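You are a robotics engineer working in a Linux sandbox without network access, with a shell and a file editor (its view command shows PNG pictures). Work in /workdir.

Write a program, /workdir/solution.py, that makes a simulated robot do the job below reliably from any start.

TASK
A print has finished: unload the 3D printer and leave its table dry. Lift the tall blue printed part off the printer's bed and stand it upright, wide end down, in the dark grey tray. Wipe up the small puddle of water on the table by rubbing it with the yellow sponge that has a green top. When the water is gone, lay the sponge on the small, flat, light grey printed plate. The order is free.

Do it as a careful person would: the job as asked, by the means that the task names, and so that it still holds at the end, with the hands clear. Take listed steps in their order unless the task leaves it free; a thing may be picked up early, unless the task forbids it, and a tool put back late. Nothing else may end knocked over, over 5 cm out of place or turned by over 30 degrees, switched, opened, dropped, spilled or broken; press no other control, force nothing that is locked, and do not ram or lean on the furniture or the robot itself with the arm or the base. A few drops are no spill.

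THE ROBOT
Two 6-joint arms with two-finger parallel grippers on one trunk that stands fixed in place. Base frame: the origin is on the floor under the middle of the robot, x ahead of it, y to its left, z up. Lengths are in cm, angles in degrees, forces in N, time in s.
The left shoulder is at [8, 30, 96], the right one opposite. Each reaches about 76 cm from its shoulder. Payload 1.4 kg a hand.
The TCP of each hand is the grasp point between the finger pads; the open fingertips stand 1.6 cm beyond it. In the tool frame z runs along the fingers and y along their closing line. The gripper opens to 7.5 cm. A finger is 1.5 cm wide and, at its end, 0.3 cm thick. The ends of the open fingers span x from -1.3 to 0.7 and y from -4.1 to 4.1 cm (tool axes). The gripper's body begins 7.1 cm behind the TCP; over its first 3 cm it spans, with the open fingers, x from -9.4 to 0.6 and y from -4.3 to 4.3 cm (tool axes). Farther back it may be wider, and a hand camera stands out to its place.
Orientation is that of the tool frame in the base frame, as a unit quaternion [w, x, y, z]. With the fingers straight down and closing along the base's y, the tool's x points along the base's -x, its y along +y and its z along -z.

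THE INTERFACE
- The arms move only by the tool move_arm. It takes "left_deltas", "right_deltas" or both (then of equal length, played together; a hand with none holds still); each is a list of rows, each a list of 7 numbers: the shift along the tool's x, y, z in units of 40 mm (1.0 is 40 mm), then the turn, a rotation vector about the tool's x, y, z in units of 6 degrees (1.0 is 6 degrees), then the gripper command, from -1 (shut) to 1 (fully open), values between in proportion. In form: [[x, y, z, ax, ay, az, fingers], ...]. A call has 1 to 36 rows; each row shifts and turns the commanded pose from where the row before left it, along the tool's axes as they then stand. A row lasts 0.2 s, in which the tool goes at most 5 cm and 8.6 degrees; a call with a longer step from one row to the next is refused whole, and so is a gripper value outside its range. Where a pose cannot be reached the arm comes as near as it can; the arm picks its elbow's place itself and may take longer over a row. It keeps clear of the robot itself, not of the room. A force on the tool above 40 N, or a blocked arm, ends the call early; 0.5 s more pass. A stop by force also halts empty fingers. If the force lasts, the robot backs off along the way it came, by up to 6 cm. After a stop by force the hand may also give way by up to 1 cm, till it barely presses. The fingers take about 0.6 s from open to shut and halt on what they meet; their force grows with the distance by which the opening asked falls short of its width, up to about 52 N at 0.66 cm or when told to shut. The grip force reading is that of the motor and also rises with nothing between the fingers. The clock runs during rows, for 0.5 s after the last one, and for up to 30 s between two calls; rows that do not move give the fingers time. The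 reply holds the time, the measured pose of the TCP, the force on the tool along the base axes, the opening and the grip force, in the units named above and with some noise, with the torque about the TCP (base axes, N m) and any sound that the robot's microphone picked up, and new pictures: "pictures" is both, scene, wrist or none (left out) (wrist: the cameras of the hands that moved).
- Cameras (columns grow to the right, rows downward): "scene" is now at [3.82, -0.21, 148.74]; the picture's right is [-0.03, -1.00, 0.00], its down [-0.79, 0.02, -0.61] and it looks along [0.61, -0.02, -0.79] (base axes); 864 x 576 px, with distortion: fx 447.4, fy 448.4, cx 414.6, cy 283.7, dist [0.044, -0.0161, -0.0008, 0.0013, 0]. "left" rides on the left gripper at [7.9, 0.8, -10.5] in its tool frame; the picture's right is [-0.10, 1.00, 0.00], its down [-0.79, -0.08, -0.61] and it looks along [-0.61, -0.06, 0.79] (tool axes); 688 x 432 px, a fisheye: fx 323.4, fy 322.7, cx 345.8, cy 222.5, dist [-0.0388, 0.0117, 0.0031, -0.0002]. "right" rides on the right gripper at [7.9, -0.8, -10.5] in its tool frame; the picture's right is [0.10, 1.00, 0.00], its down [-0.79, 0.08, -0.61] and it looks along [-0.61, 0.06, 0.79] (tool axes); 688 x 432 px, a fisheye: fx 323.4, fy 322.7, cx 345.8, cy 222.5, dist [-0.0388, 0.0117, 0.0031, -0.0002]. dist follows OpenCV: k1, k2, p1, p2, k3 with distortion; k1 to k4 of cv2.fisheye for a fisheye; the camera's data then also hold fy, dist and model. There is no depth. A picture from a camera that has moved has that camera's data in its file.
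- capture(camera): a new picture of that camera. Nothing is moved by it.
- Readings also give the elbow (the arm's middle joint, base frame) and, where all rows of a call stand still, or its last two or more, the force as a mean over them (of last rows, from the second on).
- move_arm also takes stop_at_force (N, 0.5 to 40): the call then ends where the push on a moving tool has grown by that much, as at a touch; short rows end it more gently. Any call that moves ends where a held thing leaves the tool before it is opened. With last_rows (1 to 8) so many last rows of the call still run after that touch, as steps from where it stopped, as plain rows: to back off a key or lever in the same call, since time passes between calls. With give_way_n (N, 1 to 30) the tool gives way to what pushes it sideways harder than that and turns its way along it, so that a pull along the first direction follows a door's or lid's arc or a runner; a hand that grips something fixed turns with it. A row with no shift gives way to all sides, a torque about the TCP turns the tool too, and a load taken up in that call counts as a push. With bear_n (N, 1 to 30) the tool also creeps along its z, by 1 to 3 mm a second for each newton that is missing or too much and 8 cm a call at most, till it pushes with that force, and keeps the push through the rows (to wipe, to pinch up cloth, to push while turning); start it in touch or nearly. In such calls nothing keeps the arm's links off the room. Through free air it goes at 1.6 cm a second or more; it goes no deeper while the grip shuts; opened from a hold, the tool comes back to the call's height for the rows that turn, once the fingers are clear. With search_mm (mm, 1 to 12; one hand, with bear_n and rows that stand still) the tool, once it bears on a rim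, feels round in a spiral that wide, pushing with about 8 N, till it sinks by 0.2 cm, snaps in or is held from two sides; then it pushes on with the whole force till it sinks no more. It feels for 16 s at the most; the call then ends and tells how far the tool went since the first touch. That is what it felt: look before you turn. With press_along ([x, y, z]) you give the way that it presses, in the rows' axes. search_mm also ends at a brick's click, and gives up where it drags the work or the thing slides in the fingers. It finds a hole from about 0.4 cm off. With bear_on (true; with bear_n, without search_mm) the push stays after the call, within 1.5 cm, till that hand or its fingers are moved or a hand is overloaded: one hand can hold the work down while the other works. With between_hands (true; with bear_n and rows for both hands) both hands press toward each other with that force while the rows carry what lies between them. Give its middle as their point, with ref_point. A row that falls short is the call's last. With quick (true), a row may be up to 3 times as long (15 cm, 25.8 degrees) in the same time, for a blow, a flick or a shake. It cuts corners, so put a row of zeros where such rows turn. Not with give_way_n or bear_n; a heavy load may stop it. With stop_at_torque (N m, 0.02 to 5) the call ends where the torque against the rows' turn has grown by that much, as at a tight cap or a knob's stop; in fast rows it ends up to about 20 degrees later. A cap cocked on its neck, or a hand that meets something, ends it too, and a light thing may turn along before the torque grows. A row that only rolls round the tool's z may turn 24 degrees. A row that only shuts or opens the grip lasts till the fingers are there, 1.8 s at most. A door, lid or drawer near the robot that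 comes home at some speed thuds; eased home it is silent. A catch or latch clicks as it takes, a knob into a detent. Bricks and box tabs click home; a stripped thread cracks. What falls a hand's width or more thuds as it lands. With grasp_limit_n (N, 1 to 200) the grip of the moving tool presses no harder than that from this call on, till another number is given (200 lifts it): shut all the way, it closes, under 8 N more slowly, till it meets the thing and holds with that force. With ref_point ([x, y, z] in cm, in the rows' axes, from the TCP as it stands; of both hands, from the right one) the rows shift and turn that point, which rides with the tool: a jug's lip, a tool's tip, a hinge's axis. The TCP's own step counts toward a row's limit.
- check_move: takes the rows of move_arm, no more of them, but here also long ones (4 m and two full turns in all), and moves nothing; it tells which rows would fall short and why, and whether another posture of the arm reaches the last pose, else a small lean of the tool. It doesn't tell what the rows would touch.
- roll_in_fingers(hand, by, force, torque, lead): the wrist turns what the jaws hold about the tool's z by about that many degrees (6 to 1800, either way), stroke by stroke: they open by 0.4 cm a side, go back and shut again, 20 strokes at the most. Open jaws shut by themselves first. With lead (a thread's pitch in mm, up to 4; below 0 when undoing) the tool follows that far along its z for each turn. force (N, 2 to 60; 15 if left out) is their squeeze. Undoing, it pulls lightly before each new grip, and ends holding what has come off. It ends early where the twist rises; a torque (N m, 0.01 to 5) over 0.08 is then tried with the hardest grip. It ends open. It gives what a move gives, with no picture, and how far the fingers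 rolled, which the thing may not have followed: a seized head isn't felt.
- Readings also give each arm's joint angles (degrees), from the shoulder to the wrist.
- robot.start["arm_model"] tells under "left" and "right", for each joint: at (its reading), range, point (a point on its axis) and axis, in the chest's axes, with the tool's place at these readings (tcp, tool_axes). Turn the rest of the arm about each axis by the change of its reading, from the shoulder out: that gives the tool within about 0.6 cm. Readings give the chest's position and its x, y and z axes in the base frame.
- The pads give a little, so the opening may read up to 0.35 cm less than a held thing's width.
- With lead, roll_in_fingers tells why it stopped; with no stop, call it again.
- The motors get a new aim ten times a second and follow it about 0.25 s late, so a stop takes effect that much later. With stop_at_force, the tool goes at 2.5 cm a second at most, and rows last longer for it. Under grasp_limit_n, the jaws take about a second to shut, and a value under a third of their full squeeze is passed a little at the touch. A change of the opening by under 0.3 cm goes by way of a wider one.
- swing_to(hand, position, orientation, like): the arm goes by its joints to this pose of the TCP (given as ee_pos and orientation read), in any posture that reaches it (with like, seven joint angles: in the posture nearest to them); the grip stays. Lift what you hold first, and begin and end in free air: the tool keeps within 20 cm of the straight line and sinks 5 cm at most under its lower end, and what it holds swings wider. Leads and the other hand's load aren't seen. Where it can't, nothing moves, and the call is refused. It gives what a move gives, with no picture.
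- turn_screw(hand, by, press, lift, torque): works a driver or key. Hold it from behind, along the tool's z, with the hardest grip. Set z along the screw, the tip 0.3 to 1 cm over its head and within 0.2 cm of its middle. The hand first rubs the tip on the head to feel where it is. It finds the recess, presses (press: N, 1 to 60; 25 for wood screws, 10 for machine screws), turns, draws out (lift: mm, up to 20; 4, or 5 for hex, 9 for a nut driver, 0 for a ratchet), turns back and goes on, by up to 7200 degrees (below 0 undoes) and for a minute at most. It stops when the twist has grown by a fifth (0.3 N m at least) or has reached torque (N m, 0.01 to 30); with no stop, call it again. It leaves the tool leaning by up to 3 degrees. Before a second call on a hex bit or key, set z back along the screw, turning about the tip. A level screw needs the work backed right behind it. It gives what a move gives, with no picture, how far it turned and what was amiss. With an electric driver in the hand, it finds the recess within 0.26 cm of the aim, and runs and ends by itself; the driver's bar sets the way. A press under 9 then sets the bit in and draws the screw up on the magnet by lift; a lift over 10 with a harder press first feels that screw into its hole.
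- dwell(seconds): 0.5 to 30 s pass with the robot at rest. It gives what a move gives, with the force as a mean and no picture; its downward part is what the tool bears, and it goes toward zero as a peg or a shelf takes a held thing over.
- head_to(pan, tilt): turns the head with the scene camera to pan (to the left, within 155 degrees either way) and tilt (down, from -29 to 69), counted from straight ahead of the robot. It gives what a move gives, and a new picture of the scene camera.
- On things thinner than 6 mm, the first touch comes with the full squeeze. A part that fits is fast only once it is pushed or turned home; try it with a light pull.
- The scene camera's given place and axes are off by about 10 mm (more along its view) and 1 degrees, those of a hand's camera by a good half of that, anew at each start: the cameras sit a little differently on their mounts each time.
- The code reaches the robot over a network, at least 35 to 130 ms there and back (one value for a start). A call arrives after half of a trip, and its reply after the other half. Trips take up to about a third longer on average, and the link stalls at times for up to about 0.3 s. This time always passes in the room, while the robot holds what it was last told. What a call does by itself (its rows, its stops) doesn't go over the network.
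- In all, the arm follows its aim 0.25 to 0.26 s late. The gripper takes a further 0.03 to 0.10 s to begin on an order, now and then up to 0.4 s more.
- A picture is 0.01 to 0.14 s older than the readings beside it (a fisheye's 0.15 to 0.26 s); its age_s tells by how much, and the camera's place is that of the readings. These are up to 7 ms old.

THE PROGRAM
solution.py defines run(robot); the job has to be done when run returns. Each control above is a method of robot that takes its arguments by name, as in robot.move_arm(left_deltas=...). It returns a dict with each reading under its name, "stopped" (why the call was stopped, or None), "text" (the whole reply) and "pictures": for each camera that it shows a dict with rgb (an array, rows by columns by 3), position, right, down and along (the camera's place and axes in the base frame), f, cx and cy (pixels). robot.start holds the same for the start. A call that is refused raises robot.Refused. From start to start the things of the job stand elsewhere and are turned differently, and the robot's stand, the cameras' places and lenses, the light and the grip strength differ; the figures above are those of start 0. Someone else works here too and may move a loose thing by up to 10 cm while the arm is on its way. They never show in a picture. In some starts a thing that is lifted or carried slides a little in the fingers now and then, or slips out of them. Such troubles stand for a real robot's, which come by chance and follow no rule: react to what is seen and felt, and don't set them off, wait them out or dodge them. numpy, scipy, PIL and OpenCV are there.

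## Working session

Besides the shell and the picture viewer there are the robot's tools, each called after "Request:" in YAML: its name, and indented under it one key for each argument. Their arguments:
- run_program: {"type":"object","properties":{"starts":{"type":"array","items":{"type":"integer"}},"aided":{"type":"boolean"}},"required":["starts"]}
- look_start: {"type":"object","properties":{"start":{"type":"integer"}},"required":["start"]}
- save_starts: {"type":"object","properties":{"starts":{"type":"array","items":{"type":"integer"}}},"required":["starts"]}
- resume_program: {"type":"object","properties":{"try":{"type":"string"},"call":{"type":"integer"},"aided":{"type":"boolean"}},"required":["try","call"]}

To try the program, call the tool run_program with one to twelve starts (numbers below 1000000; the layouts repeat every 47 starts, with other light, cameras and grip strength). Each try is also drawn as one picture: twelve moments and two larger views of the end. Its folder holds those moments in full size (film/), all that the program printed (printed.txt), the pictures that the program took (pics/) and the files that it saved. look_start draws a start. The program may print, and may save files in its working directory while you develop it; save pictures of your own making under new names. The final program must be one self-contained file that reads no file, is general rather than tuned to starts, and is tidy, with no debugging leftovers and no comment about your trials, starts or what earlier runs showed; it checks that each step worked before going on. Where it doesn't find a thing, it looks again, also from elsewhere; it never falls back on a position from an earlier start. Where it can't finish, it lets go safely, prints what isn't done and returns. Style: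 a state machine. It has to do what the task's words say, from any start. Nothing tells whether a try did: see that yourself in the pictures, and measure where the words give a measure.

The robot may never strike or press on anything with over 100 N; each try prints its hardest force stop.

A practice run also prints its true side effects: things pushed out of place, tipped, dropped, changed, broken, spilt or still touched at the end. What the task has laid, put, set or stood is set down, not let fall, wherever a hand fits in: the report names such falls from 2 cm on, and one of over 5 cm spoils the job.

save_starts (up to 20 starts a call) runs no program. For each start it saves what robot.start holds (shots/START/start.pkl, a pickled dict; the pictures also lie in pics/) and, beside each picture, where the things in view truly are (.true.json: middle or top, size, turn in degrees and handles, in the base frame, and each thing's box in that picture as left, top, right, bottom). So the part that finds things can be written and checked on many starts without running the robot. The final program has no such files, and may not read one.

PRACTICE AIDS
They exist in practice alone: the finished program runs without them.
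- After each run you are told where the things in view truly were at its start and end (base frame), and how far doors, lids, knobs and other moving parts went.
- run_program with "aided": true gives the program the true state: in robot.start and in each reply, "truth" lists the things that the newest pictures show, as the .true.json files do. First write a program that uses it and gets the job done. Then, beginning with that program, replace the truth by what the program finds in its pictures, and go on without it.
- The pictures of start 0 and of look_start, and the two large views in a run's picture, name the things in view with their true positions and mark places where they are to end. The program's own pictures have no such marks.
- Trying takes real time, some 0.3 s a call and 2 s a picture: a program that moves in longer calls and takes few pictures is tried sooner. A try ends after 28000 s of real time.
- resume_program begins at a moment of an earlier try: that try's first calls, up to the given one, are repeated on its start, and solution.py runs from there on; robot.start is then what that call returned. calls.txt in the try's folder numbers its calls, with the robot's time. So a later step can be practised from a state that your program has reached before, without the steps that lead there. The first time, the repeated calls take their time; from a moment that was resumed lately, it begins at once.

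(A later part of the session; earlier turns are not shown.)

Request:
run_program:
  starts: [4,9,15,16,20,25,27,28,29,30]
  aided: true

```text
start 4: the program ran to its end; ended at 224 s after 136 calls; force stops 0; side effects: blue part tipped; blue part was dropped, not set down; blue printed part was let fall 8 cm into its place; picture: runs/011_start4/film.png
truly, at the start (base frame, cm): blue printed part middle [81.0, 23.9, 105.8], turned -90.0 degrees; finished parts tray middle [63.4, 1.9, 91.4], turned -63.0 degrees; sponge middle [39.9, -32.0, 91.6]; grey printed plate middle [45.4, -10.1, 90.7], turned -113.0 degrees; hex key middle [65.0, 34.0, 90.2], turned -78.0 degrees; pliers middle [47.2, 59.9, 90.8], turned -90.0 degrees
truly, at the end (base frame, cm): blue printed part middle [56.8, 6.4, 94.2], turned -133.0 degrees; finished parts tray middle [63.4, 1.9, 91.4], turned -63.0 degrees; sponge middle [46.6, -12.4, 93.0]; grey printed plate middle [45.4, -10.1, 90.7], turned -113.0 degrees; pliers middle [47.2, 59.9, 90.8], turned -90.0 degrees
truly, parts that move: print bed slides from 0 (shut) to 170 (open) mm: 170 at the start, 169.8 to 170 on the way, 170 at the end; head cable chain slides from 0 (shut) to 55 (open) mm: 0 at the start, 0 to 0 on the way, 0 at the end; print key slides from 0 (shut) to 3 (open) mm: -0 at the start, -0 to -0 on the way, -0 at the end; heat key slides from 0 (shut) to 3 (open) mm: -0 at the start, -0 to -0 on the way, -0 at the end; printer gantry slides from 0 (shut) to 168 (open) mm: 0 at the start, 0 to 0.2 on the way, 0.2 at the end; bed key slides from 0 (shut) to 3 (open) mm: -0 at the start, -0 to -0 on the way, -0 at the end; printer power switch turns from -14 (shut) to 14 (open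) degrees: 14 at the start, 14 to 14 on the way, 14 at the end; stop key slides from 0 (shut) to 3 (open) mm: -0 at the start, -0 to -0 on the way, -0 at the end
blue p [-7.  -3.8  2.8] 85; sponge [1.6 2.  2.3] ; PREPARE SURVEY GRASP_PART 
GRASP_PART failed: the hand camera does not see the blue part
 RECOVER SURVEY GRASP_PART LIFT_PART SET_PART SURVEY sponge-ok 
Not done: the blue part does not stand in the tray.

start 9: the program ran to its end; ended at 181 s after 110 calls; force stops 0; side effects: none; picture: runs/011_start9/film.png
truly, at the start (base frame, cm): blue printed part middle [81.0, 23.9, 105.8], turned -90.0 degrees; finished parts tray middle [66.3, -2.9, 91.4], turned 88.0 degrees; sponge middle [57.0, -31.5, 91.6]; grey printed plate middle [41.9, -5.2, 90.7], turned 26.0 degrees; hex key middle [65.0, 34.0, 90.2], turned -78.0 degrees; pliers middle [47.2, 59.9, 90.8], turned -90.0 degrees; scrap tub middle [68.0, -37.0, 93.5], turned -90.0 degrees; printed test cube middle [68.5, 51.0, 91.0], turned 21.0 degrees
truly, at the end (base frame, cm): blue printed part middle [65.9, -2.3, 97.3], turned -103.0 degrees; finished parts tray middle [66.3, -2.9, 91.4], turned 88.0 degrees; sponge middle [41.6, -4.6, 93.0]; grey printed plate middle [42.1, -5.1, 90.7], turned 26.0 degrees; pliers middle [47.2, 59.9, 90.8], turned -90.0 degrees
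truly, parts that move: print bed slides from 0 (shut) to 170 (open) mm: 170 at the start, 170 to 170 on the way, 170 at the end; head cable chain slides from 0 (shut) to 55 (open) mm: 0 at the start, 0 to 0 on the way, 0 at the end; print key slides from 0 (shut) to 3 (open) mm: -0 at the start, -0 to -0 on the way, -0 at the end; heat key slides from 0 (shut) to 3 (open) mm: -0 at the start, -0 to -0 on the way, -0 at the end; bed key slides from 0 (shut) to 3 (open) mm: -0 at the start, -0 to -0 on the way, -0 at the end; printer gantry slides from 0 (shut) to 168 (open) mm: 0 at the start, 0 to 0.1 on the way, 0.1 at the end; printer power switch turns from -14 (shut) to 14 (open) degrees: 14 at the start, 14 to 14 on the way, 14 at the end; bed cable chain slides from 0 (shut) to 85 (open) mm: 85 at the start, 85 to 85 on the way, 85 at the end
blue p [0.6 0.4 5.9] 0; sponge [-0.2  0.7  2.3] ; part-ok sponge-ok 
The job is done.

start 15: the program ran to its end; ended at 155 s after 102 calls; force stops 0; side effects: none; picture: runs/011_start15/film.png
truly, at the start (base frame, cm): blue printed part middle [76.0, 23.9, 105.8], turned -90.0 degrees; finished parts tray middle [60.1, 10.6, 91.4], turned -72.0 degrees; sponge middle [41.0, -27.4, 91.6]; grey printed plate middle [37.6, -8.1, 90.7], turned 79.0 degrees; hex key middle [60.0, 34.0, 90.2], turned -78.0 degrees; pliers middle [42.2, 59.9, 90.8], turned -90.0 degrees; printed test cube middle [63.5, 51.0, 91.0], turned 21.0 degrees; scrap tub middle [63.0, -37.0, 93.5], turned -90.0 degrees; bed cleaner spray trigger middle [60.5, -66.7, 108.0], turned to -0.0 degrees (shut 0.0, open 20.0); bed cleaner spray middle [62.0, -64.0, 101.2], turned 60.0 degrees; printed gear middle [60.0,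 60.0, 90.8], turned -90.0 degrees
truly, at the end (base frame, cm): blue printed part middle [60.3, 10.8, 97.3], turned -102.0 degrees; finished parts tray middle [60.1, 10.6, 91.4], turned -73.0 degrees; sponge middle [38.0, -8.3, 93.0]; grey printed plate middle [37.6, -8.1, 90.7], turned 80.0 degrees; pliers middle [42.2, 59.9, 90.8], turned -90.0 degrees; printed gear middle [60.0, 60.0, 90.8], turned -90.0 degrees; bed cleaner spray trigger middle [60.5, -66.7, 108.0], turned to -0.0 degrees (shut 0.0, open 20.0); bed cleaner spray middle [62.0, -64.0, 101.2], turned 60.0 degrees; printed test cube middle [63.5, 51.0, 91.0], turned 21.0 degrees; failed print middle [59.1, 77.2, 91.3], turned -16.0 degrees
truly, parts that move: bed cleaner spray trigger turns from 0 (shut) to 20 (open) degrees: -0 at the start, -0 to -0 on the way, -0 at the end; print bed slides from 0 (shut) to 170 (open) mm: 170 at the start, 170 to 170 on the way, 170 at the end; head cable chain slides from 0 (shut) to 55 (open) mm: 0 at the start, 0 to 0 on the way, 0 at the end; print key slides from 0 (shut) to 3 (open) mm: -0 at the start, -0 to -0 on the way, -0 at the end; heat key slides from 0 (shut) to 3 (open) mm: -0 at the start, -0 to -0 on the way, -0 at the end; bed key slides from 0 (shut) to 3 (open) mm: -0 at the start, -0 to -0 on the way, -0 at the end; printer power switch turns from -14 (shut) to 14 (open) degrees: 14 at the start, 14 to 14 on the way, 14 at the end; stop key slides from 0 (shut) to 3 (open) mm: -0 at the start, -0 to -0 on the way, -0 at the end
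blue p [-0.1  0.2  5.9] 0; sponge [-0.1 -0.4  2.3] ; part-ok sponge-ok 
The job is done.

start 16: the program ran to its end; ended at 165 s after 102 calls; force stops 0; side effects: none; picture: runs/011_start16/film.png
truly, at the start (base frame, cm): blue printed part middle [81.0, 28.9, 105.8], turned -90.0 degrees; finished parts tray middle [66.2, 6.0, 91.4], turned -90.0 degrees; sponge middle [55.4, -29.7, 91.6]; grey printed plate middle [40.3, 3.5, 90.7], turned 149.0 degrees; hex key middle [65.0, 39.0, 90.2], turned -78.0 degrees; scrap tub middle [68.0, -32.0, 93.5], turned -90.0 degrees; pliers middle [47.2, 64.9, 90.8], turned -90.0 degrees
truly, at the end (base frame, cm): blue printed part middle [66.3, 6.2, 97.3], turned -110.0 degrees; finished parts tray middle [66.2, 6.0, 91.4], turned -90.0 degrees; sponge middle [40.4, 3.5, 93.0]; grey printed plate middle [40.3, 3.5, 90.7], turned 149.0 degrees
truly, parts that move: bed cleaner spray trigger turns from 0 (shut) to 20 (open) degrees: -0 at the start, -0 to -0 on the way, -0 at the end; print bed slides from 0 (shut) to 170 (open) mm: 170 at the start, 170 to 170 on the way, 170 at the end; print key slides from 0 (shut) to 3 (open) mm: -0 at the start, -0 to -0 on the way, -0 at the end; head cable chain slides from 0 (shut) to 55 (open) mm: 0 at the start, 0 to 0 on the way, 0 at the end; heat key slides from 0 (shut) to 3 (open) mm: -0 at the start, -0 to -0 on the way, -0 at the end; bed key slides from 0 (shut) to 3 (open) mm: -0 at the start, -0 to -0 on the way, -0 at the end; printer power switch turns from -14 (shut) to 14 (open) degrees: 14 at the start, 14 to 14 on the way, 14 at the end; stop key slides from 0 (shut) to 3 (open) mm: -0 at the start, -0 to -0 on the way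, -0 at the end
blue p [-0.2  0.1  5.9] 0; sponge [-0.1 -0.1  2.3] ; part-ok sponge-ok 
The job is done.

start 20: the program ran to its end; ended at 163 s after 103 calls; force stops 0; side effects: none; picture: runs/011_start20/film.png
truly, at the start (base frame, cm): blue printed part middle [81.0, 28.9, 105.8], turned -90.0 degrees; finished parts tray middle [62.0, 14.1, 91.4], turned 166.0 degrees; sponge middle [56.2, -34.3, 91.6]; grey printed plate middle [42.5, -0.9, 90.7], turned 24.0 degrees; hex key middle [65.0, 39.0, 90.2], turned -78.0 degrees; scrap tub middle [68.0, -32.0, 93.5], turned -90.0 degrees; pliers middle [47.2, 64.9, 90.8], turned -90.0 degrees
truly, at the end (base frame, cm): blue printed part middle [59.0, 14.9, 97.3], turned -104.0 degrees; finished parts tray middle [62.0, 14.1, 91.4], turned 166.0 degrees; sponge middle [42.4, -0.2, 93.0]; grey printed plate middle [42.7, -0.8, 90.7], turned 24.0 degrees; pliers middle [47.2, 64.9, 90.8], turned -90.0 degrees
truly, parts that move: bed cleaner spray trigger turns from 0 (shut) to 20 (open) degrees: -0 at the start, -0 to -0 on the way, -0 at the end; print bed slides from 0 (shut) to 170 (open) mm: 170 at the start, 170 to 170 on the way, 170 at the end; head cable chain slides from 0 (shut) to 55 (open) mm: 0 at the start, 0 to 0 on the way, 0 at the end; print key slides from 0 (shut) to 3 (open) mm: -0 at the start, -0 to -0 on the way, -0 at the end; heat key slides from 0 (shut) to 3 (open) mm: -0 at the start, -0 to -0 on the way, -0 at the end; bed key slides from 0 (shut) to 3 (open) mm: -0 at the start, -0 to -0 on the way, -0 at the end; printer gantry slides from 0 (shut) to 168 (open) mm: 0 at the start, 0 to 0.1 on the way, 0.1 at the end; printer power switch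 turns from -14 (shut) to 14 (open) degrees: 14 at the start, 14 to 14 on the way, 14 at the end
blue p [ 3.1 -0.1  5.9] 0; sponge [-0.   0.7  2.3] ; part-ok sponge-ok 
The job is done.

start 25: the program ran to its end; ended at 190 s after 116 calls; force stops 0; side effects: none; picture: runs/011_start25/film.png
truly, at the start (base frame, cm): blue printed part middle [76.0, 33.9, 105.8], turned -90.0 degrees; finished parts tray middle [57.0, 11.9, 91.4], turned -87.0 degrees; sponge middle [40.0, -31.8, 91.6]; grey printed plate middle [36.7, 5.4, 90.7], turned -178.0 degrees; hex key middle [60.0, 44.0, 90.2], turned -78.0 degrees; bed cleaner spray trigger middle [60.5, -56.7, 108.0], turned to -0.0 degrees (shut 0.0, open 20.0); bed cleaner spray middle [62.0, -54.0, 101.2], turned 60.0 degrees; pliers middle [42.2, 69.9, 90.8], turned -90.0 degrees; scrap tub middle [63.0, -27.0, 93.5], turned -90.0 degrees; heat key middle [70.4, 9.3, 103.0], slid to -0.0 (shut 0.0, open 0.3); print key middle [70.4, 9.3, 106.1], slid to -0.0 (shut 0.0, open 0.3); bed key middle [70.4, 9.3, 99.9], slid to -0.0 (shut 0.0, open 0.3)
truly, at the end (base frame, cm): blue printed part middle [57.6, 11.6, 97.3], turned -125.0 degrees; finished parts tray middle [57.0, 11.9, 91.4], turned -87.0 degrees; sponge middle [36.4, 5.8, 93.0]; grey printed plate middle [36.7, 5.4, 90.7], turned -178.0 degrees; bed cleaner spray trigger middle [60.5, -56.7, 108.0], turned to -0.0 degrees (shut 0.0, open 20.0); bed cleaner spray middle [62.0, -54.0, 101.2], turned 60.0 degrees; hex key middle [60.0, 44.0, 90.2], turned -78.0 degrees
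truly, parts that move: bed cleaner spray trigger turns from 0 (shut) to 20 (open) degrees: -0 at the start, -0 to -0 on the way, -0 at the end; heat key slides from 0 (shut) to 3 (open) mm: -0 at the start, -0 to -0 on the way, -0 at the end; print key slides from 0 (shut) to 3 (open) mm: -0 at the start, -0 to -0 on the way, -0 at the end; bed key slides from 0 (shut) to 3 (open) mm: -0 at the start, -0 to -0 on the way, -0 at the end; printer power switch turns from -14 (shut) to 14 (open) degrees: 14 at the start, 14 to 14 on the way, 14 at the end; print bed slides from 0 (shut) to 170 (open) mm: 170 at the start, 170 to 170 on the way, 170 at the end; head cable chain slides from 0 (shut) to 55 (open) mm: 0 at the start, 0 to 0 on the way, 0 at the end; printer gantry slides from 0 (shut) to 168 (open) mm: 0 at the start, 0 to 0.1 on the way, 0.1 at the end
blue p [0.3 0.6 5.9] 0; sponge [ 0.3 -0.4  2.3] ; PREPARE SURVEY GRASP_PART LIFT_PART 
LIFT_PART failed: the left arm stopped: stopped in row 10 (left hand): the held thing left the tool; the commanded pose is now the measured one
 RECOVER SURVEY GRASP_PART LIFT_PART SET_PART SURVEY sponge-ok 
The job is done.

start 27: the program ran to its end; ended at 150 s after 99 calls; force stops 0; side effects: none; picture: runs/011_start27/film.png
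truly, at the start (base frame, cm): blue printed part middle [76.0, 33.9, 105.8], turned -90.0 degrees; finished parts tray middle [56.6, 12.7, 91.4], turned 132.0 degrees; sponge middle [49.7, -31.1, 91.6]; grey printed plate middle [41.6, -7.9, 90.7], turned 85.0 degrees; hex key middle [60.0, 44.0, 90.2], turned -78.0 degrees; bed cleaner spray trigger middle [60.5, -56.7, 108.0], turned to -0.0 degrees (shut 0.0, open 20.0); bed cleaner spray middle [62.0, -54.0, 101.2], turned 60.0 degrees; pliers middle [42.2, 69.9, 90.8], turned -90.0 degrees; scrap tub middle [63.0, -27.0, 93.5], turned -90.0 degrees; heat key middle [70.4, 9.3, 103.0], slid to -0.0 (shut 0.0, open 0.3); print key middle [70.4, 9.3, 106.1], slid to -0.0 (shut 0.0, open 0.3); bed key middle [70.4, 9.3, 99.9], slid to -0.0 (shut 0.0, open 0.3)
truly, at the end (base frame, cm): blue printed part middle [54.3, 15.1, 97.3], turned -121.0 degrees; finished parts tray middle [56.6, 12.7, 91.4], turned 132.0 degrees; sponge middle [42.2, -8.2, 93.0]; grey printed plate middle [41.6, -7.9, 90.7], turned 85.0 degrees; pliers middle [42.2, 69.9, 90.8], turned -90.0 degrees; bed cleaner spray trigger middle [60.5, -56.7, 108.0], turned to -0.0 degrees (shut 0.0, open 20.0); bed cleaner spray middle [62.0, -54.0, 101.2], turned 60.0 degrees; hex key middle [60.0, 44.0, 90.2], turned -78.0 degrees; printed gear middle [60.0, 70.0, 90.8], turned -90.0 degrees; printed test cube middle [63.5, 61.0, 91.0], turned 21.0 degrees
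truly, parts that move: bed cleaner spray trigger turns from 0 (shut) to 20 (open) degrees: -0 at the start, -0 to -0 on the way, -0 at the end; heat key slides from 0 (shut) to 3 (open) mm: -0 at the start, -0 to -0 on the way, -0 at the end; print key slides from 0 (shut) to 3 (open) mm: -0 at the start, -0 to -0 on the way, -0 at the end; bed key slides from 0 (shut) to 3 (open) mm: -0 at the start, -0 to -0 on the way, -0 at the end; printer power switch turns from -14 (shut) to 14 (open) degrees: 14 at the start, 14 to 14 on the way, 14 at the end; print bed slides from 0 (shut) to 170 (open) mm: 170 at the start, 170 to 170 on the way, 170 at the end; head cable chain slides from 0 (shut) to 55 (open) mm: 0 at the start, 0 to 0 on the way, 0 at the end; stop key slides from 0 (shut) to 3 (open) mm: -0 at the start, -0 to -0 on the way, -0 at the end
blue p [3.3 0.1 5.9] 0; sponge [-0.2 -0.6  2.3] ; part-ok sponge-ok 
The job is done.

start 28: the program ran to its end; ended at 166 s after 99 calls; force stops 0; side effects: none; picture: runs/011_start28/film.png
truly, at the start (base frame, cm): blue printed part middle [76.0, 33.9, 105.8], turned -90.0 degrees; finished parts tray middle [56.5, 19.5, 91.4], turned 17.0 degrees; sponge middle [51.5, -34.3, 91.6]; grey printed plate middle [45.4, 3.7, 90.7], turned 0.0 degrees; hex key middle [60.0, 44.0, 90.2], turned -78.0 degrees; bed cleaner spray trigger middle [60.5, -56.7, 108.0], turned to -0.0 degrees (shut 0.0, open 20.0); bed cleaner spray middle [62.0, -54.0, 101.2], turned 60.0 degrees; pliers middle [42.2, 69.9, 90.8], turned -90.0 degrees; heat key middle [70.4, 9.3, 103.0], slid to -0.0 (shut 0.0, open 0.3); print key middle [70.4, 9.3, 106.1], slid to -0.0 (shut 0.0, open 0.3); bed key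 middle [70.4, 9.3, 99.9], slid to -0.0 (shut 0.0, open 0.3)
truly, at the end (base frame, cm): blue printed part middle [57.1, 19.5, 97.3], turned -136.0 degrees; finished parts tray middle [56.5, 19.5, 91.4], turned 17.0 degrees; sponge middle [44.9, 4.4, 93.0]; grey printed plate middle [45.4, 3.7, 90.7], turned 0.0 degrees; pliers middle [42.2, 69.9, 90.8], turned -90.0 degrees; bed cleaner spray trigger middle [60.5, -56.7, 108.0], turned to -0.0 degrees (shut 0.0, open 20.0); hex key middle [60.0, 44.0, 90.2], turned -78.0 degrees; bed cleaner spray middle [62.0, -54.0, 101.2], turned 60.0 degrees; printed gear middle [60.0, 70.0, 90.8], turned -90.0 degrees; printed test cube middle [63.5, 61.0, 91.0], turned 21.0 degrees
truly, parts that move: bed cleaner spray trigger turns from 0 (shut) to 20 (open) degrees: -0 at the start, -0 to -0 on the way, -0 at the end; heat key slides from 0 (shut) to 3 (open) mm: -0 at the start, -0 to -0 on the way, -0 at the end; print key slides from 0 (shut) to 3 (open) mm: -0 at the start, -0 to -0 on the way, -0 at the end; bed key slides from 0 (shut) to 3 (open) mm: -0 at the start, -0 to -0 on the way, -0 at the end; printer power switch turns from -14 (shut) to 14 (open) degrees: 14 at the start, 14 to 14 on the way, 14 at the end; print bed slides from 0 (shut) to 170 (open) mm: 170 at the start, 170 to 170 on the way, 170 at the end; head cable chain slides from 0 (shut) to 55 (open) mm: 0 at the start, 0 to 0 on the way, 0 at the end; printer gantry slides from 0 (shut) to 168 (open) mm: 0 at the start, 0 to 0.1 on the way, 0.1 at the end
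blue p [ 0.6 -0.2  5.9] 0; sponge [-0.5  0.7  2.3] ; part-ok sponge-ok 
The job is done.

start 29: the program ran to its end; ended at 182 s after 115 calls; force stops 0; side effects: none; picture: runs/011_start29/film.png
truly, at the start (base frame, cm): blue printed part middle [76.0, 28.9, 105.8], turned -90.0 degrees; finished parts tray middle [56.3, 1.5, 91.4], turned -87.0 degrees; sponge middle [35.4, -23.1, 91.6]; grey printed plate middle [37.2, 9.6, 90.7], turned 71.0 degrees; hex key middle [60.0, 39.0, 90.2], turned -78.0 degrees; pliers middle [42.2, 64.9, 90.8], turned -90.0 degrees; bed cleaner spray trigger middle [60.5, -61.7, 108.0], turned to -0.0 degrees (shut 0.0, open 20.0); bed cleaner spray middle [62.0, -59.0, 101.2], turned 60.0 degrees; scrap tub middle [63.0, -32.0, 93.5], turned -90.0 degrees; printed test cube middle [63.5, 56.0, 91.0], turned 21.0 degrees
truly, at the end (base frame, cm): blue printed part middle [56.3, 0.3, 97.3], turned -97.0 degrees; finished parts tray middle [57.1, 1.3, 91.4], turned -84.0 degrees; sponge middle [37.4, 9.6, 93.0]; grey printed plate middle [37.3, 9.8, 90.7], turned 71.0 degrees; pliers middle [42.2, 64.9, 90.8], turned -90.0 degrees; bed cleaner spray trigger middle [60.5, -61.7, 108.0], turned to -0.0 degrees (shut 0.0, open 20.0); bed cleaner spray middle [62.0, -59.0, 101.2], turned 60.0 degrees; printed gear middle [60.0, 65.0, 90.8], turned -90.0 degrees
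truly, parts that move: bed cleaner spray trigger turns from 0 (shut) to 20 (open) degrees: -0 at the start, -0 to -0 on the way, -0 at the end; print bed slides from 0 (shut) to 170 (open) mm: 170 at the start, 170 to 170 on the way, 170 at the end; head cable chain slides from 0 (shut) to 55 (open) mm: 0 at the start, 0 to 0 on the way, 0 at the end; print key slides from 0 (shut) to 3 (open) mm: -0 at the start, -0 to -0 on the way, -0 at the end; heat key slides from 0 (shut) to 3 (open) mm: -0 at the start, -0 to -0 on the way, -0 at the end; printer gantry slides from 0 (shut) to 168 (open) mm: 0 at the start, 0 to 0.1 on the way, 0.1 at the end; bed key slides from 0 (shut) to 3 (open) mm: -0 at the start, -0 to -0 on the way, -0 at the end; printer power switch turns from -14 (shut) to 14 (open) degrees: 14 at the start, 14 to 14 on the way, 14 at the end
blue p [ 0.9 -0.9  5.9] 0; sponge [-0.2 -0.2  2.3] ; part-ok GRASP_SPONGE CHECK_WATER WIPE CHECK_WATER WIPE CHECK_WATER LAY_SPONGE SURVEY 
The job is done.

start 30: the program ran to its end; ended at 152 s after 97 calls; force stops 0; side effects: none; picture: runs/011_start30/film.png
truly, at the start (base frame, cm): blue printed part middle [76.0, 28.9, 105.8], turned -90.0 degrees; finished parts tray middle [56.5, 3.0, 91.4], turned -119.0 degrees; sponge middle [45.8, -39.7, 91.6]; grey printed plate middle [39.1, 10.4, 90.7], turned 95.0 degrees; hex key middle [60.0, 39.0, 90.2], turned -78.0 degrees; pliers middle [42.2, 64.9, 90.8], turned -90.0 degrees; bed cleaner spray trigger middle [60.5, -61.7, 108.0], turned to -0.0 degrees (shut 0.0, open 20.0); bed cleaner spray middle [62.0, -59.0, 101.2], turned 60.0 degrees; scrap tub middle [63.0, -32.0, 93.5], turned -90.0 degrees; printed test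 cube middle [63.5, 56.0, 91.0], turned 21.0 degrees
truly, at the end (base frame, cm): blue printed part middle [57.2, 2.0, 97.3], turned -120.0 degrees; finished parts tray middle [56.5, 3.0, 91.4], turned -119.0 degrees; sponge middle [39.5, 10.5, 93.0]; grey printed plate middle [39.1, 10.4, 90.7], turned 95.0 degrees; pliers middle [42.2, 64.9, 90.8], turned -90.0 degrees; bed cleaner spray trigger middle [60.5, -61.7, 108.0], turned to -0.0 degrees (shut 0.0, open 20.0); printed gear middle [60.0, 65.0, 90.8], turned -90.0 degrees; bed cleaner spray middle [62.0, -59.0, 101.2], turned 60.0 degrees; printed test cube middle [63.5, 56.0, 91.0], turned 21.0 degrees; hex key middle [60.0, 39.0, 90.2], turned -78.0 degrees
truly, parts that move: bed cleaner spray trigger turns from 0 (shut) to 20 (open) degrees: -0 at the start, -0 to -0 on the way, -0 at the end; print bed slides from 0 (shut) to 170 (open) mm: 170 at the start, 170 to 170 on the way, 170 at the end; head cable chain slides from 0 (shut) to 55 (open) mm: 0 at the start, 0 to 0 on the way, 0 at the end; print key slides from 0 (shut) to 3 (open) mm: -0 at the start, -0 to -0 on the way, -0 at the end; heat key slides from 0 (shut) to 3 (open) mm: -0 at the start, -0 to -0 on the way, -0 at the end; printer gantry slides from 0 (shut) to 168 (open) mm: 0 at the start, 0 to 0.1 on the way, 0.1 at the end; bed key slides from 0 (shut) to 3 (open) mm: -0 at the start, -0 to -0 on the way, -0 at the end; bed cable chain slides from 0 (shut) to 85 (open) mm: 85 at the start, 85 to 85 on the way, 85 at the end
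blue p [0.5 1.1 5.9] 0; sponge [ 0.1 -0.4  2.3] ; part-ok sponge-ok 
The job is done.
```

```bash
cd /workdir/dev; awk '/== GRASP_PART/{c++} c>=1' ../runs/011_start4/trace.txt | awk '/== GRASP_SPONGE/{exit} 1' | cut -c1-185
```

```text
== GRASP_PART
  #11 t=17.7 l n=9 d=24.9 at=[ 34.08  33.46 103.23] hd=0 lean=40.3 w=7.5 F=[2.0, 1.9, 3.7]  
  #12 t=20.6 l n=11 d=31.5 at=[ 64.21  24.75 109.4 ] hd=-5 lean=87.1 w=7.5 F=[-7.5, 2.0, -1.2]  
  #13 t=21.4 l n=1 d=0.0 at=[ 64.24  24.75 109.44] hd=-5 lean=87.2 w=7.5 F=[-3.6, 0.7, -0.9] PIC 
    fit blue part hand: mid [ 82.11  23.53 102.12] yaw -0 tilt [-2.   2.8] agr 0.89/0.79 truth [81.0, 23.9, 105.8] -90.0 0
  #14 t=24.8 l n=13 d=9.9 at=[ 73.96  24.21 107.72] hd=-5 lean=100.2 w=7.5 F=[-8.6, -0.5, 1.9]  
  #15 t=25.7 l n=1 d=0.5 at=[ 74.01  24.46 107.72] hd=-5 lean=100.6 w=7.5 F=[-5.4, 0.9, -0.4]  
  #16 t=26.5 l n=1 d=0.5 at=[ 73.98  24.46 107.58] hd=-5 lean=100.5 w=7.5 F=[1.3, 0.6, 1.1]  
  #17 t=27.3 l n=1 d=0.0 at=[ 73.98  24.46 107.56] hd=-5 lean=100.5 w=7.5 F=[0.9, -0.1, 1.6] PIC 
    fit blue part hand: mid [ 82.7   23.55 102.85] yaw -0 tilt [-1.5  5.6] agr 0.93/1.00 truth [81.0, 23.9, 105.8] -90.0 0
  #18 t=30.3 l n=11 d=8.3 at=[ 82.23  23.7  106.64] hd=-5 lean=102.1 w=7.5 F=[-11.5, 1.3, 0.3]  
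  #19 t=31.3 l n=2 d=1.4 at=[ 82.5   23.7  107.15] hd=-5 lean=104.5 w=7.5 F=[9.2, -0.4, 0.2]  
  #20 t=32.3 l n=2 d=0.9 at=[ 82.11  23.74 107.89] hd=-5 lean=103.9 w=7.5 F=[0.3, -0.2, -1.9]  
  #21 t=33.1 l n=1 d=0.0 at=[ 82.11  23.73 107.89] hd=-5 lean=103.9 w=7.5 F=[-2.4, -0.4, -2.0] PIC 
    fit blue part hand: mid [ 83.55  23.39 103.58] yaw -0 tilt [-2.   5.3] agr 0.82/0.60 truth [81.0, 23.9, 105.8] -90.0 0
  #22 t=34.4 l n=2 d=1.0 at=[ 82.35  23.72 110.14] hd=-5 lean=106.5 w=7.5 F=[-0.7, 0.2, 1.9]  
  #23 t=35.6 l n=3 d=2.2 at=[ 82.45  23.69 110.  ] hd=-5 lean=108.3 w=7.5 F=[-3.6, 0.7, 2.8]  
  #24 t=36.8 l n=3 d=2.1 at=[ 82.84  23.67 107.33] hd=-5 lean=104.7 w=7.5 F=[-3.2, -0.4, 0.7]  
  #25 t=37.6 l n=1 d=0.7 at=[ 82.9   23.66 106.8 ] hd=-5 lean=104.0 w=7.5 F=[-3.2, -0.4, 1.6]  
  #26 t=38.4 l n=1 d=0.0 at=[ 82.9   23.66 106.8 ] hd=-5 lean=104.0 w=7.5 F=[-3.9, 0.3, 1.1] PIC 
    fit blue part hand: NONE of 2 truth [81.0, 23.9, 105.8] -90.0 0
GRASP_PART failed: the hand camera does not see the blue part
== RECOVER
  #27 t=39.9 l n=4 d=0.0 at=[ 82.9   23.66 106.8 ] hd=-5 lean=104.0 w=7.5 F=[-4.1, -0.2, 1.2]  
  #28 t=41.9 l n=7 d=11.0 at=[ 72.1   24.67 104.45] hd=-5 lean=101.7 w=7.5 F=[3.8, 0.0, -1.9]  
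  #29 t=45.1 l n=13 d=37.2 at=[ 34.08  33.19 102.82] hd=-0 lean=41.4 w=7.5 F=[-0.3, -0.2, -2.9]  
== SURVEY
  #30 t=47.7 l n=10 d=25.2 at=[ 21.12  55.9  103.45] hd=59 lean=20.4 w=7.5 F=[-1.6, -3.9, -3.7]  
  #31 t=48.8 head_to {'pan': 0, 'tilt': 47}
    fit blue part head: mid [ 82.23  22.83 105.8 ] yaw 0 tilt [-0. -0.] agr 0.82/1.00 truth [81.0, 23.9, 105.8] -90.0 0
    fit sponge head: mid [ 39.7  -33.57  91.6 ] yaw 166 tilt [-0. -0.] agr 0.85/1.00 truth [39.9, -32.0, 91.6]  
    fit sponge head: mid [ 38.82 -32.48  93.  ] yaw -166 tilt [-87.2 -22.3] agr 0.66/1.00 truth [39.9, -32.0, 91.6]  
    fit tray head: mid [64.32  0.81 91.4 ] yaw 117 tilt [-0.  0.] agr 0.89/1.00 truth [63.4, 1.9, 91.4] -63.0 0
    fit plate head: mid [ 45.67 -11.08  90.7 ] yaw 66 tilt [0. 0.] agr 0.94/1.00 truth [45.4, -10.1, 90.7] -113.0 0
    water (array([ 57.31, -21.37,  90.  ]), 26.25) ['the blue part does not stand in the tray', 'the table is still wet', 'the sponge does not lie on the plate'] headcorr [0. 0. 0.] [0.
== GRASP_PART
  #32 t=53.0 l n=9 d=25.2 at=[ 34.01  33.3  102.92] hd=0 lean=39.5 w=7.5 F=[-0.9, 0.7, -2.5]  
  #33 t=55.8 l n=11 d=31.5 at=[ 64.16  24.7  109.93] hd=-5 lean=87.2 w=7.5 F=[-5.0, 1.7, -1.3]  
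  #34 t=56.6 l n=1 d=0.0 at=[ 64.16  24.68 109.94] hd=-5 lean=87.2 w=7.5 F=[-4.7, 0.7, -1.1] PIC 
    fit blue part hand: mid [ 82.1   23.49 102.1 ] yaw -0 tilt [-1.8  3.4] agr 0.89/0.85 truth [81.0, 23.9, 105.8] -90.0 0
  #35 t=60.0 l n=13 d=10.1 at=[ 74.06  24.12 107.79] hd=-5 lean=101.1 w=7.5 F=[-7.6, 0.4, 0.7]  
  #36 t=60.8 l n=1 d=0.5 at=[ 74.06  24.51 108.16] hd=-5 lean=101.9 w=7.5 F=[-0.1, -0.5, 3.0]  
  #37 t=61.6 l n=1 d=0.7 at=[ 74.07  24.48 107.79] hd=-5 lean=101.9 w=7.5 F=[1.7, -0.4, 1.8]  
  #38 t=62.5 l n=1 d=0.0 at=[ 74.07  24.48 107.79] hd=-5 lean=101.9 w=7.5 F=[0.3, 0.5, 2.7] PIC 
    fit blue part hand: mid [ 82.68  23.5  102.83] yaw -0 tilt [-1.5  5.6] agr 0.93/1.00 truth [81.0, 23.9, 105.8] -90.0 0
  #39 t=65.7 l n=11 d=8.2 at=[ 82.51  23.82 105.3 ] hd=-4 lean=102.0 w=7.5 F=[1.7, -0.6, 1.4]  
  #40 t=67.1 l n=4 d=2.7 at=[ 82.08  23.61 108.01] hd=-5 lean=105.7 w=7.5 F=[14.2, -0.8, -0.5]  
  #41 t=67.9 l n=1 d=0.0 at=[ 82.09  23.64 107.96] hd=-5 lean=105.7 w=7.5 F=[5.0, -0.4, -1.6] PIC 
    fit blue part hand: mid [ 84.25  23.08 104.63] yaw -0 tilt [-4.   3.1] agr 0.82/0.51 truth [81.0, 23.9, 105.8] -90.0 0
  #42 t=69.2 l n=3 d=1.8 at=[ 81.87  23.66 112.61] hd=-5 lean=109.6 w=7.5 F=[-4.1, 0.4, 3.6]  
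  #43 t=70.2 l n=5 d=4.0 at=[ 82.88  23.45 106.88] hd=-5 lean=104.3 w=7.5 F=[2.6, 0.0, -3.1]  
  #44 t=71.0 l n=3 d=2.2 at=[ 82.86  23.66 107.16] hd=-5 lean=104.7 w=7.5 F=[1.0, 0.1, -2.3]  
  #45 t=71.7 l n=3 d=2.0 at=[ 82.55  23.51 109.15] hd=-5 lean=106.8 w=7.5 F=[1.8, -0.1, 0.2]  
  #46 t=72.7 l n=1 d=0.0 at=[ 82.55  23.5  109.14] hd=-5 lean=106.8 w=7.5 F=[1.2, -0.5, -0.7] PIC 
    fit blue part hand: mid [ 82.02  23.22 103.49] yaw -0 tilt [-2.  5.] agr 0.86/0.66 truth [81.0, 23.9, 105.8] -90.0 0
  #47 t=74.6 l n=5 d=1.7 at=[ 81.61  23.59 107.16] hd=-5 lean=98.6 w=7.5 F=[6.2, -0.7, -1.1]  
  #48 t=75.4 l n=1 d=0.6 at=[ 81.74  23.49 107.86] hd=-5 lean=98.8 w=7.5 F=[6.3, 0.0, -0.5]  
  #49 t=76.3 l n=1 d=0.0 at=[ 81.74  23.49 107.88] hd=-5 lean=98.8 w=7.5 F=[9.8, -1.4, -0.3] PIC 
    fit blue part hand: mid [ 83.27  23.09 103.65] yaw -0 tilt [-1.9  5.3] agr 0.87/1.00 truth [81.0, 23.9, 105.8] -90.0 0
  #50 t=78.1 l n=5 d=1.1 at=[ 82.69  23.34 107.82] hd=-5 lean=104.3 w=7.5 F=[1.0, -0.3, 0.1]  
  #51 t=78.9 l n=1 d=0.0 at=[ 82.84  23.32 107.01] hd=-5 lean=104.5 w=7.5 F=[4.5, 0.2, -1.8] PIC 
    fit blue part hand: NONE of 2 truth [81.0, 23.9, 105.8] -90.0 0
  #52 t=81.6 l n=8 d=0.0 at=[ 82.72  23.35 107.59] hd=-5 lean=104.7 w=3.02 F=[-6.2, 0.6, -0.5]  
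    held at [10.28 -0.48 -2.75] lean 109.8
== LIFT_PART
  #53 t=82.8 l n=8 d=5.4 at=[ 82.15  23.38 111.03] hd=-5 lean=107.3 w=3.02 F=[-4.5, -0.2, 1.4]  
  #54 t=83.6 l n=1 d=0.0 at=[ 81.38  23.45 114.68] hd=-5 lean=112.6 w=3.02 F=[-3.4, 0.3, 2.4] PIC 
    fit blue part hand: NONE of 1 truth [82.3, 23.7, 105.8] -90.0 2
  #55 t=86.9 l n=13 d=14.1 at=[ 68.94  24.53 111.16] hd=-5 lean=104.2 w=2.9 F=[4.7, 0.0, -2.9]  
    held at [10.28 -0.48 -2.75] lean 109.8
== SET_PART
  #56 t=87.7 l n=1 d=0.0 at=[ 68.71  24.4  110.08] hd=-5 lean=102.5 w=2.9 F=[-3.3, 0.1, -4.3] PIC 
    fit blue part hand: mid [ 70.6   24.53 104.77] yaw 0 tilt [-0.4  1.2] agr 0.58/0.86 truth [71.4, 24.2, 108.5] -96.0 59
  #57 t=89.0 head_to {'pan': 0, 'tilt': 47}
    fit foot of the blue part head: NONE of 1 truth [72.0, 24.1, 112.2] -96.0 63
    fit tray head: mid [64.31  0.8  91.4 ] yaw 117 tilt [-0.  0.] agr 0.89/1.00 truth [63.4, 1.9, 91.4] -63.0 0
  #58 t=92.5 l n=13 d=20.3 at=[ 61.71   5.13 109.36] hd=-54 lean=101.1 w=2.9 F=[-5.0, 2.5, 0.0]  
  #59 t=93.7 l n=3 d=2.2 at=[ 61.87   4.9  107.71] hd=-55 lean=100.0 w=2.9 F=[0.6, -0.7, 2.7]  
  #60 t=94.5 l n=1 d=0.0 at=[ 61.87   4.88 107.7 ] hd=-55 lean=100.2 w=2.9 F=[0.2, -0.3, 1.2] PIC 
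    fit blue part hand: mid [ 63.9    2.21 102.7 ] yaw -51 tilt [-1.8 -3.3] agr 0.68/0.88 truth [62.9, 1.0, 108.3] -146.0 58
  #61 t=95.8 head_to {'pan': 0, 'tilt': 47}
    fit foot of the blue part head: NONE of 1 truth [62.9, 1.0, 108.3] -146.0 58
    fit tray head: mid [64.37  0.83 91.4 ] yaw 116 tilt [-0.  0.] agr 0.88/0.87 truth [63.4, 1.9, 91.4] -63.0 0
    touch_down to [ 60.57   5.1  100.53]
  #62 t=97.9 l n=6 d=1.8 at=[ 60.62   4.91 104.95] hd=-46 lean=97.5 w=2.9 F=[4.9, -1.3, -3.5]  
  #63 t=98.9 l n=2 d=1.6 at=[ 60.44   5.03 106.29] hd=-46 lean=98.6 w=2.9 F=[-2.0, 1.4, -2.8]  
  #64 t=100.3 l n=4 d=3.0 at=[ 60.47   5.1  104.83] hd=-46 lean=99.8 w=2.9 F=[0.5, 0.4, 0.9]  
  #65 t=101.2 l n=1 d=0.6 at=[ 60.53   5.06 104.32] hd=-46 lean=100.0 w=2.9 F=[2.5, -0.6, 0.3]  
  #66 t=102.0 l n=1 d=0.6 at=[ 60.46   5.1  103.73] hd=-46 lean=100.0 w=2.9 F=[1.4, 0.0, 2.1]  
  #67 t=102.8 l n=1 d=0.6 at=[ 60.5    5.04 103.05] hd=-46 lean=100.0 w=2.9 F=[0.7, -0.9, 1.8]  
  #68 t=103.6 l n=1 d=0.6 at=[ 60.53   5.03 102.42] hd=-46 lean=99.9 w=2.9 F=[-0.3, 1.1, 1.5]  
  #69 t=104.4 l n=1 d=0.6 at=[ 60.52   5.05 101.92] hd=-46 lean=99.9 w=2.9 F=[0.8, 1.3, 1.3]  
  #70 t=105.2 l n=1 d=0.6 at=[ 60.56   5.06 101.25] hd=-46 lean=99.9 w=2.9 F=[-0.7, -0.1, 1.6]  
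  #71 t=106.0 l n=1 d=0.6 at=[ 60.56   5.04 101.04] hd=-46 lean=100.3 w=2.88 F=[0.3, 0.2, 2.1]  
  #72 t=106.8 l n=1 d=0.6 at=[ 60.57   5.01 101.13] hd=-46 lean=101.3 w=2.88 F=[-0.4, 1.2, 3.4]  
    touch 0.60 above expected, height_error -2.00
  #73 t=108.4 l n=4 d=0.0 at=[ 60.58   5.05 101.22] hd=-46 lean=101.8 w=3.89 F=[1.0, 1.1, 2.7]  
  #74 t=110.0 l n=4 d=0.0 at=[ 60.6    5.09 101.21] hd=-46 lean=101.8 w=7.49 F=[-1.0, 1.2, 1.9]  
  #75 t=112.2 l n=8 d=12.5 at=[ 53.17  12.7  106.58] hd=-45 lean=101.5 w=7.49 F=[5.5, -1.4, -2.0]  
  #76 t=115.0 l n=11 d=26.3 at=[ 33.7   32.92 102.98] hd=-0 lean=39.4 w=7.49 F=[-2.8, -3.1, -4.4]  
    held at [12.37  0.2   1.59] lean 96.8
== SURVEY
  #77 t=117.3 l n=9 d=25.2 at=[ 21.08  55.98 103.16] hd=59 lean=20.1 w=7.49 F=[-1.6, -3.1, -4.4]  
  #78 t=118.4 head_to {'pan': 0, 'tilt': 47}
    fit blue part head: NONE of 3 truth [56.8, 6.4, 94.2] -133.0 85
    fit sponge head: mid [ 39.7  -33.56  91.6 ] yaw 167 tilt [-0. -0.] agr 0.85/1.00 truth [39.9, -32.0, 91.6]  
    fit sponge head: mid [ 38.77 -32.39  93.  ] yaw -169 tilt [-88.3 -17.4] agr 0.67/1.00 truth [39.9, -32.0, 91.6]  
    fit tray head: mid [64.27  0.85 91.4 ] yaw 117 tilt [-0.  0.] agr 0.83/1.00 truth [63.4, 1.9, 91.4] -63.0 0
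    fit plate head: mid [ 45.67 -11.08  90.7 ] yaw 66 tilt [0. 0.] agr 0.94/1.00 truth [45.4, -10.1, 90.7] -113.0 0
  #79 t=121.3 head_to {'pan': -22, 'tilt': 52}
    fit blue part head: NONE of 2 truth [56.8, 6.4, 94.2] -133.0 85
    fit sponge head: mid [ 39.82 -33.52  91.6 ] yaw 167 tilt [-0. -0.] agr 0.83/1.00 truth [39.9, -32.0, 91.6]  
    fit sponge head: mid [ 39.02 -32.69  93.  ] yaw -172 tilt [-89.  -13.2] agr 0.66/1.00 truth [39.9, -32.0, 91.6]  
    fit tray head: mid [64.21  0.92 91.4 ] yaw 117 tilt [-0.  0.] agr 0.82/1.00 truth [63.4, 1.9, 91.4] -63.0 0
    fit plate head: mid [ 45.66 -11.01  90.7 ] yaw 66 tilt [0. 0.] agr 0.94/1.00 truth [45.4, -10.1, 90.7] -113.0 0
  #80 t=124.1 head_to {'pan': 22, 'tilt': 42}
    fit blue part head: NONE of 1 truth [56.8, 6.4, 94.2] -133.0 85
    fit sponge head: mid [ 40.03 -33.36  91.6 ] yaw 167 tilt [-0. -0.] agr 0.84/1.00 truth [39.9, -32.0, 91.6]  
    fit sponge head: mid [ 38.96 -32.22  93.  ] yaw -174 tilt [-89.5  -9.5] agr 0.64/1.00 truth [39.9, -32.0, 91.6]  
    fit tray head: mid [64.27  0.71 91.4 ] yaw 116 tilt [-0.  0.] agr 0.83/1.00 truth [63.4, 1.9, 91.4] -63.0 0
    fit plate head: mid [ 45.59 -11.2   90.7 ] yaw 66 tilt [0. 0.] agr 0.95/1.00 truth [45.4, -10.1, 90.7] -113.0 0
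  #81 t=126.7 head_to {'pan': 0, 'tilt': 62}
    fit blue part head: NONE of 3 truth [56.8, 6.4, 94.2] -133.0 85
    fit sponge head: mid [ 40.18 -33.86  91.6 ] yaw 167 tilt [-0. -0.] agr 0.84/1.00 truth [39.9, -32.0, 91.6]  
    fit sponge head: mid [ 39.34 -32.88  93.  ] yaw -173 tilt [-89.3 -11.4] agr 0.67/1.00 truth [39.9, -32.0, 91.6]  
    fit tray head: mid [64.62  0.72 91.4 ] yaw 117 tilt [-0.  0.] agr 0.82/1.00 truth [63.4, 1.9, 91.4] -63.0 0
    fit plate head: mid [ 46.02 -11.25  90.7 ] yaw 67 tilt [0. 0.] agr 0.94/1.00 truth [45.4, -10.1, 90.7] -113.0 0
    water (array([ 57.35, -21.41,  90.  ]), 26.625) ['the blue part does not stand in the tray', 'the table is still wet', 'the sponge does not lie on the plate'] headcorr [0. 0. 0.] [0
```

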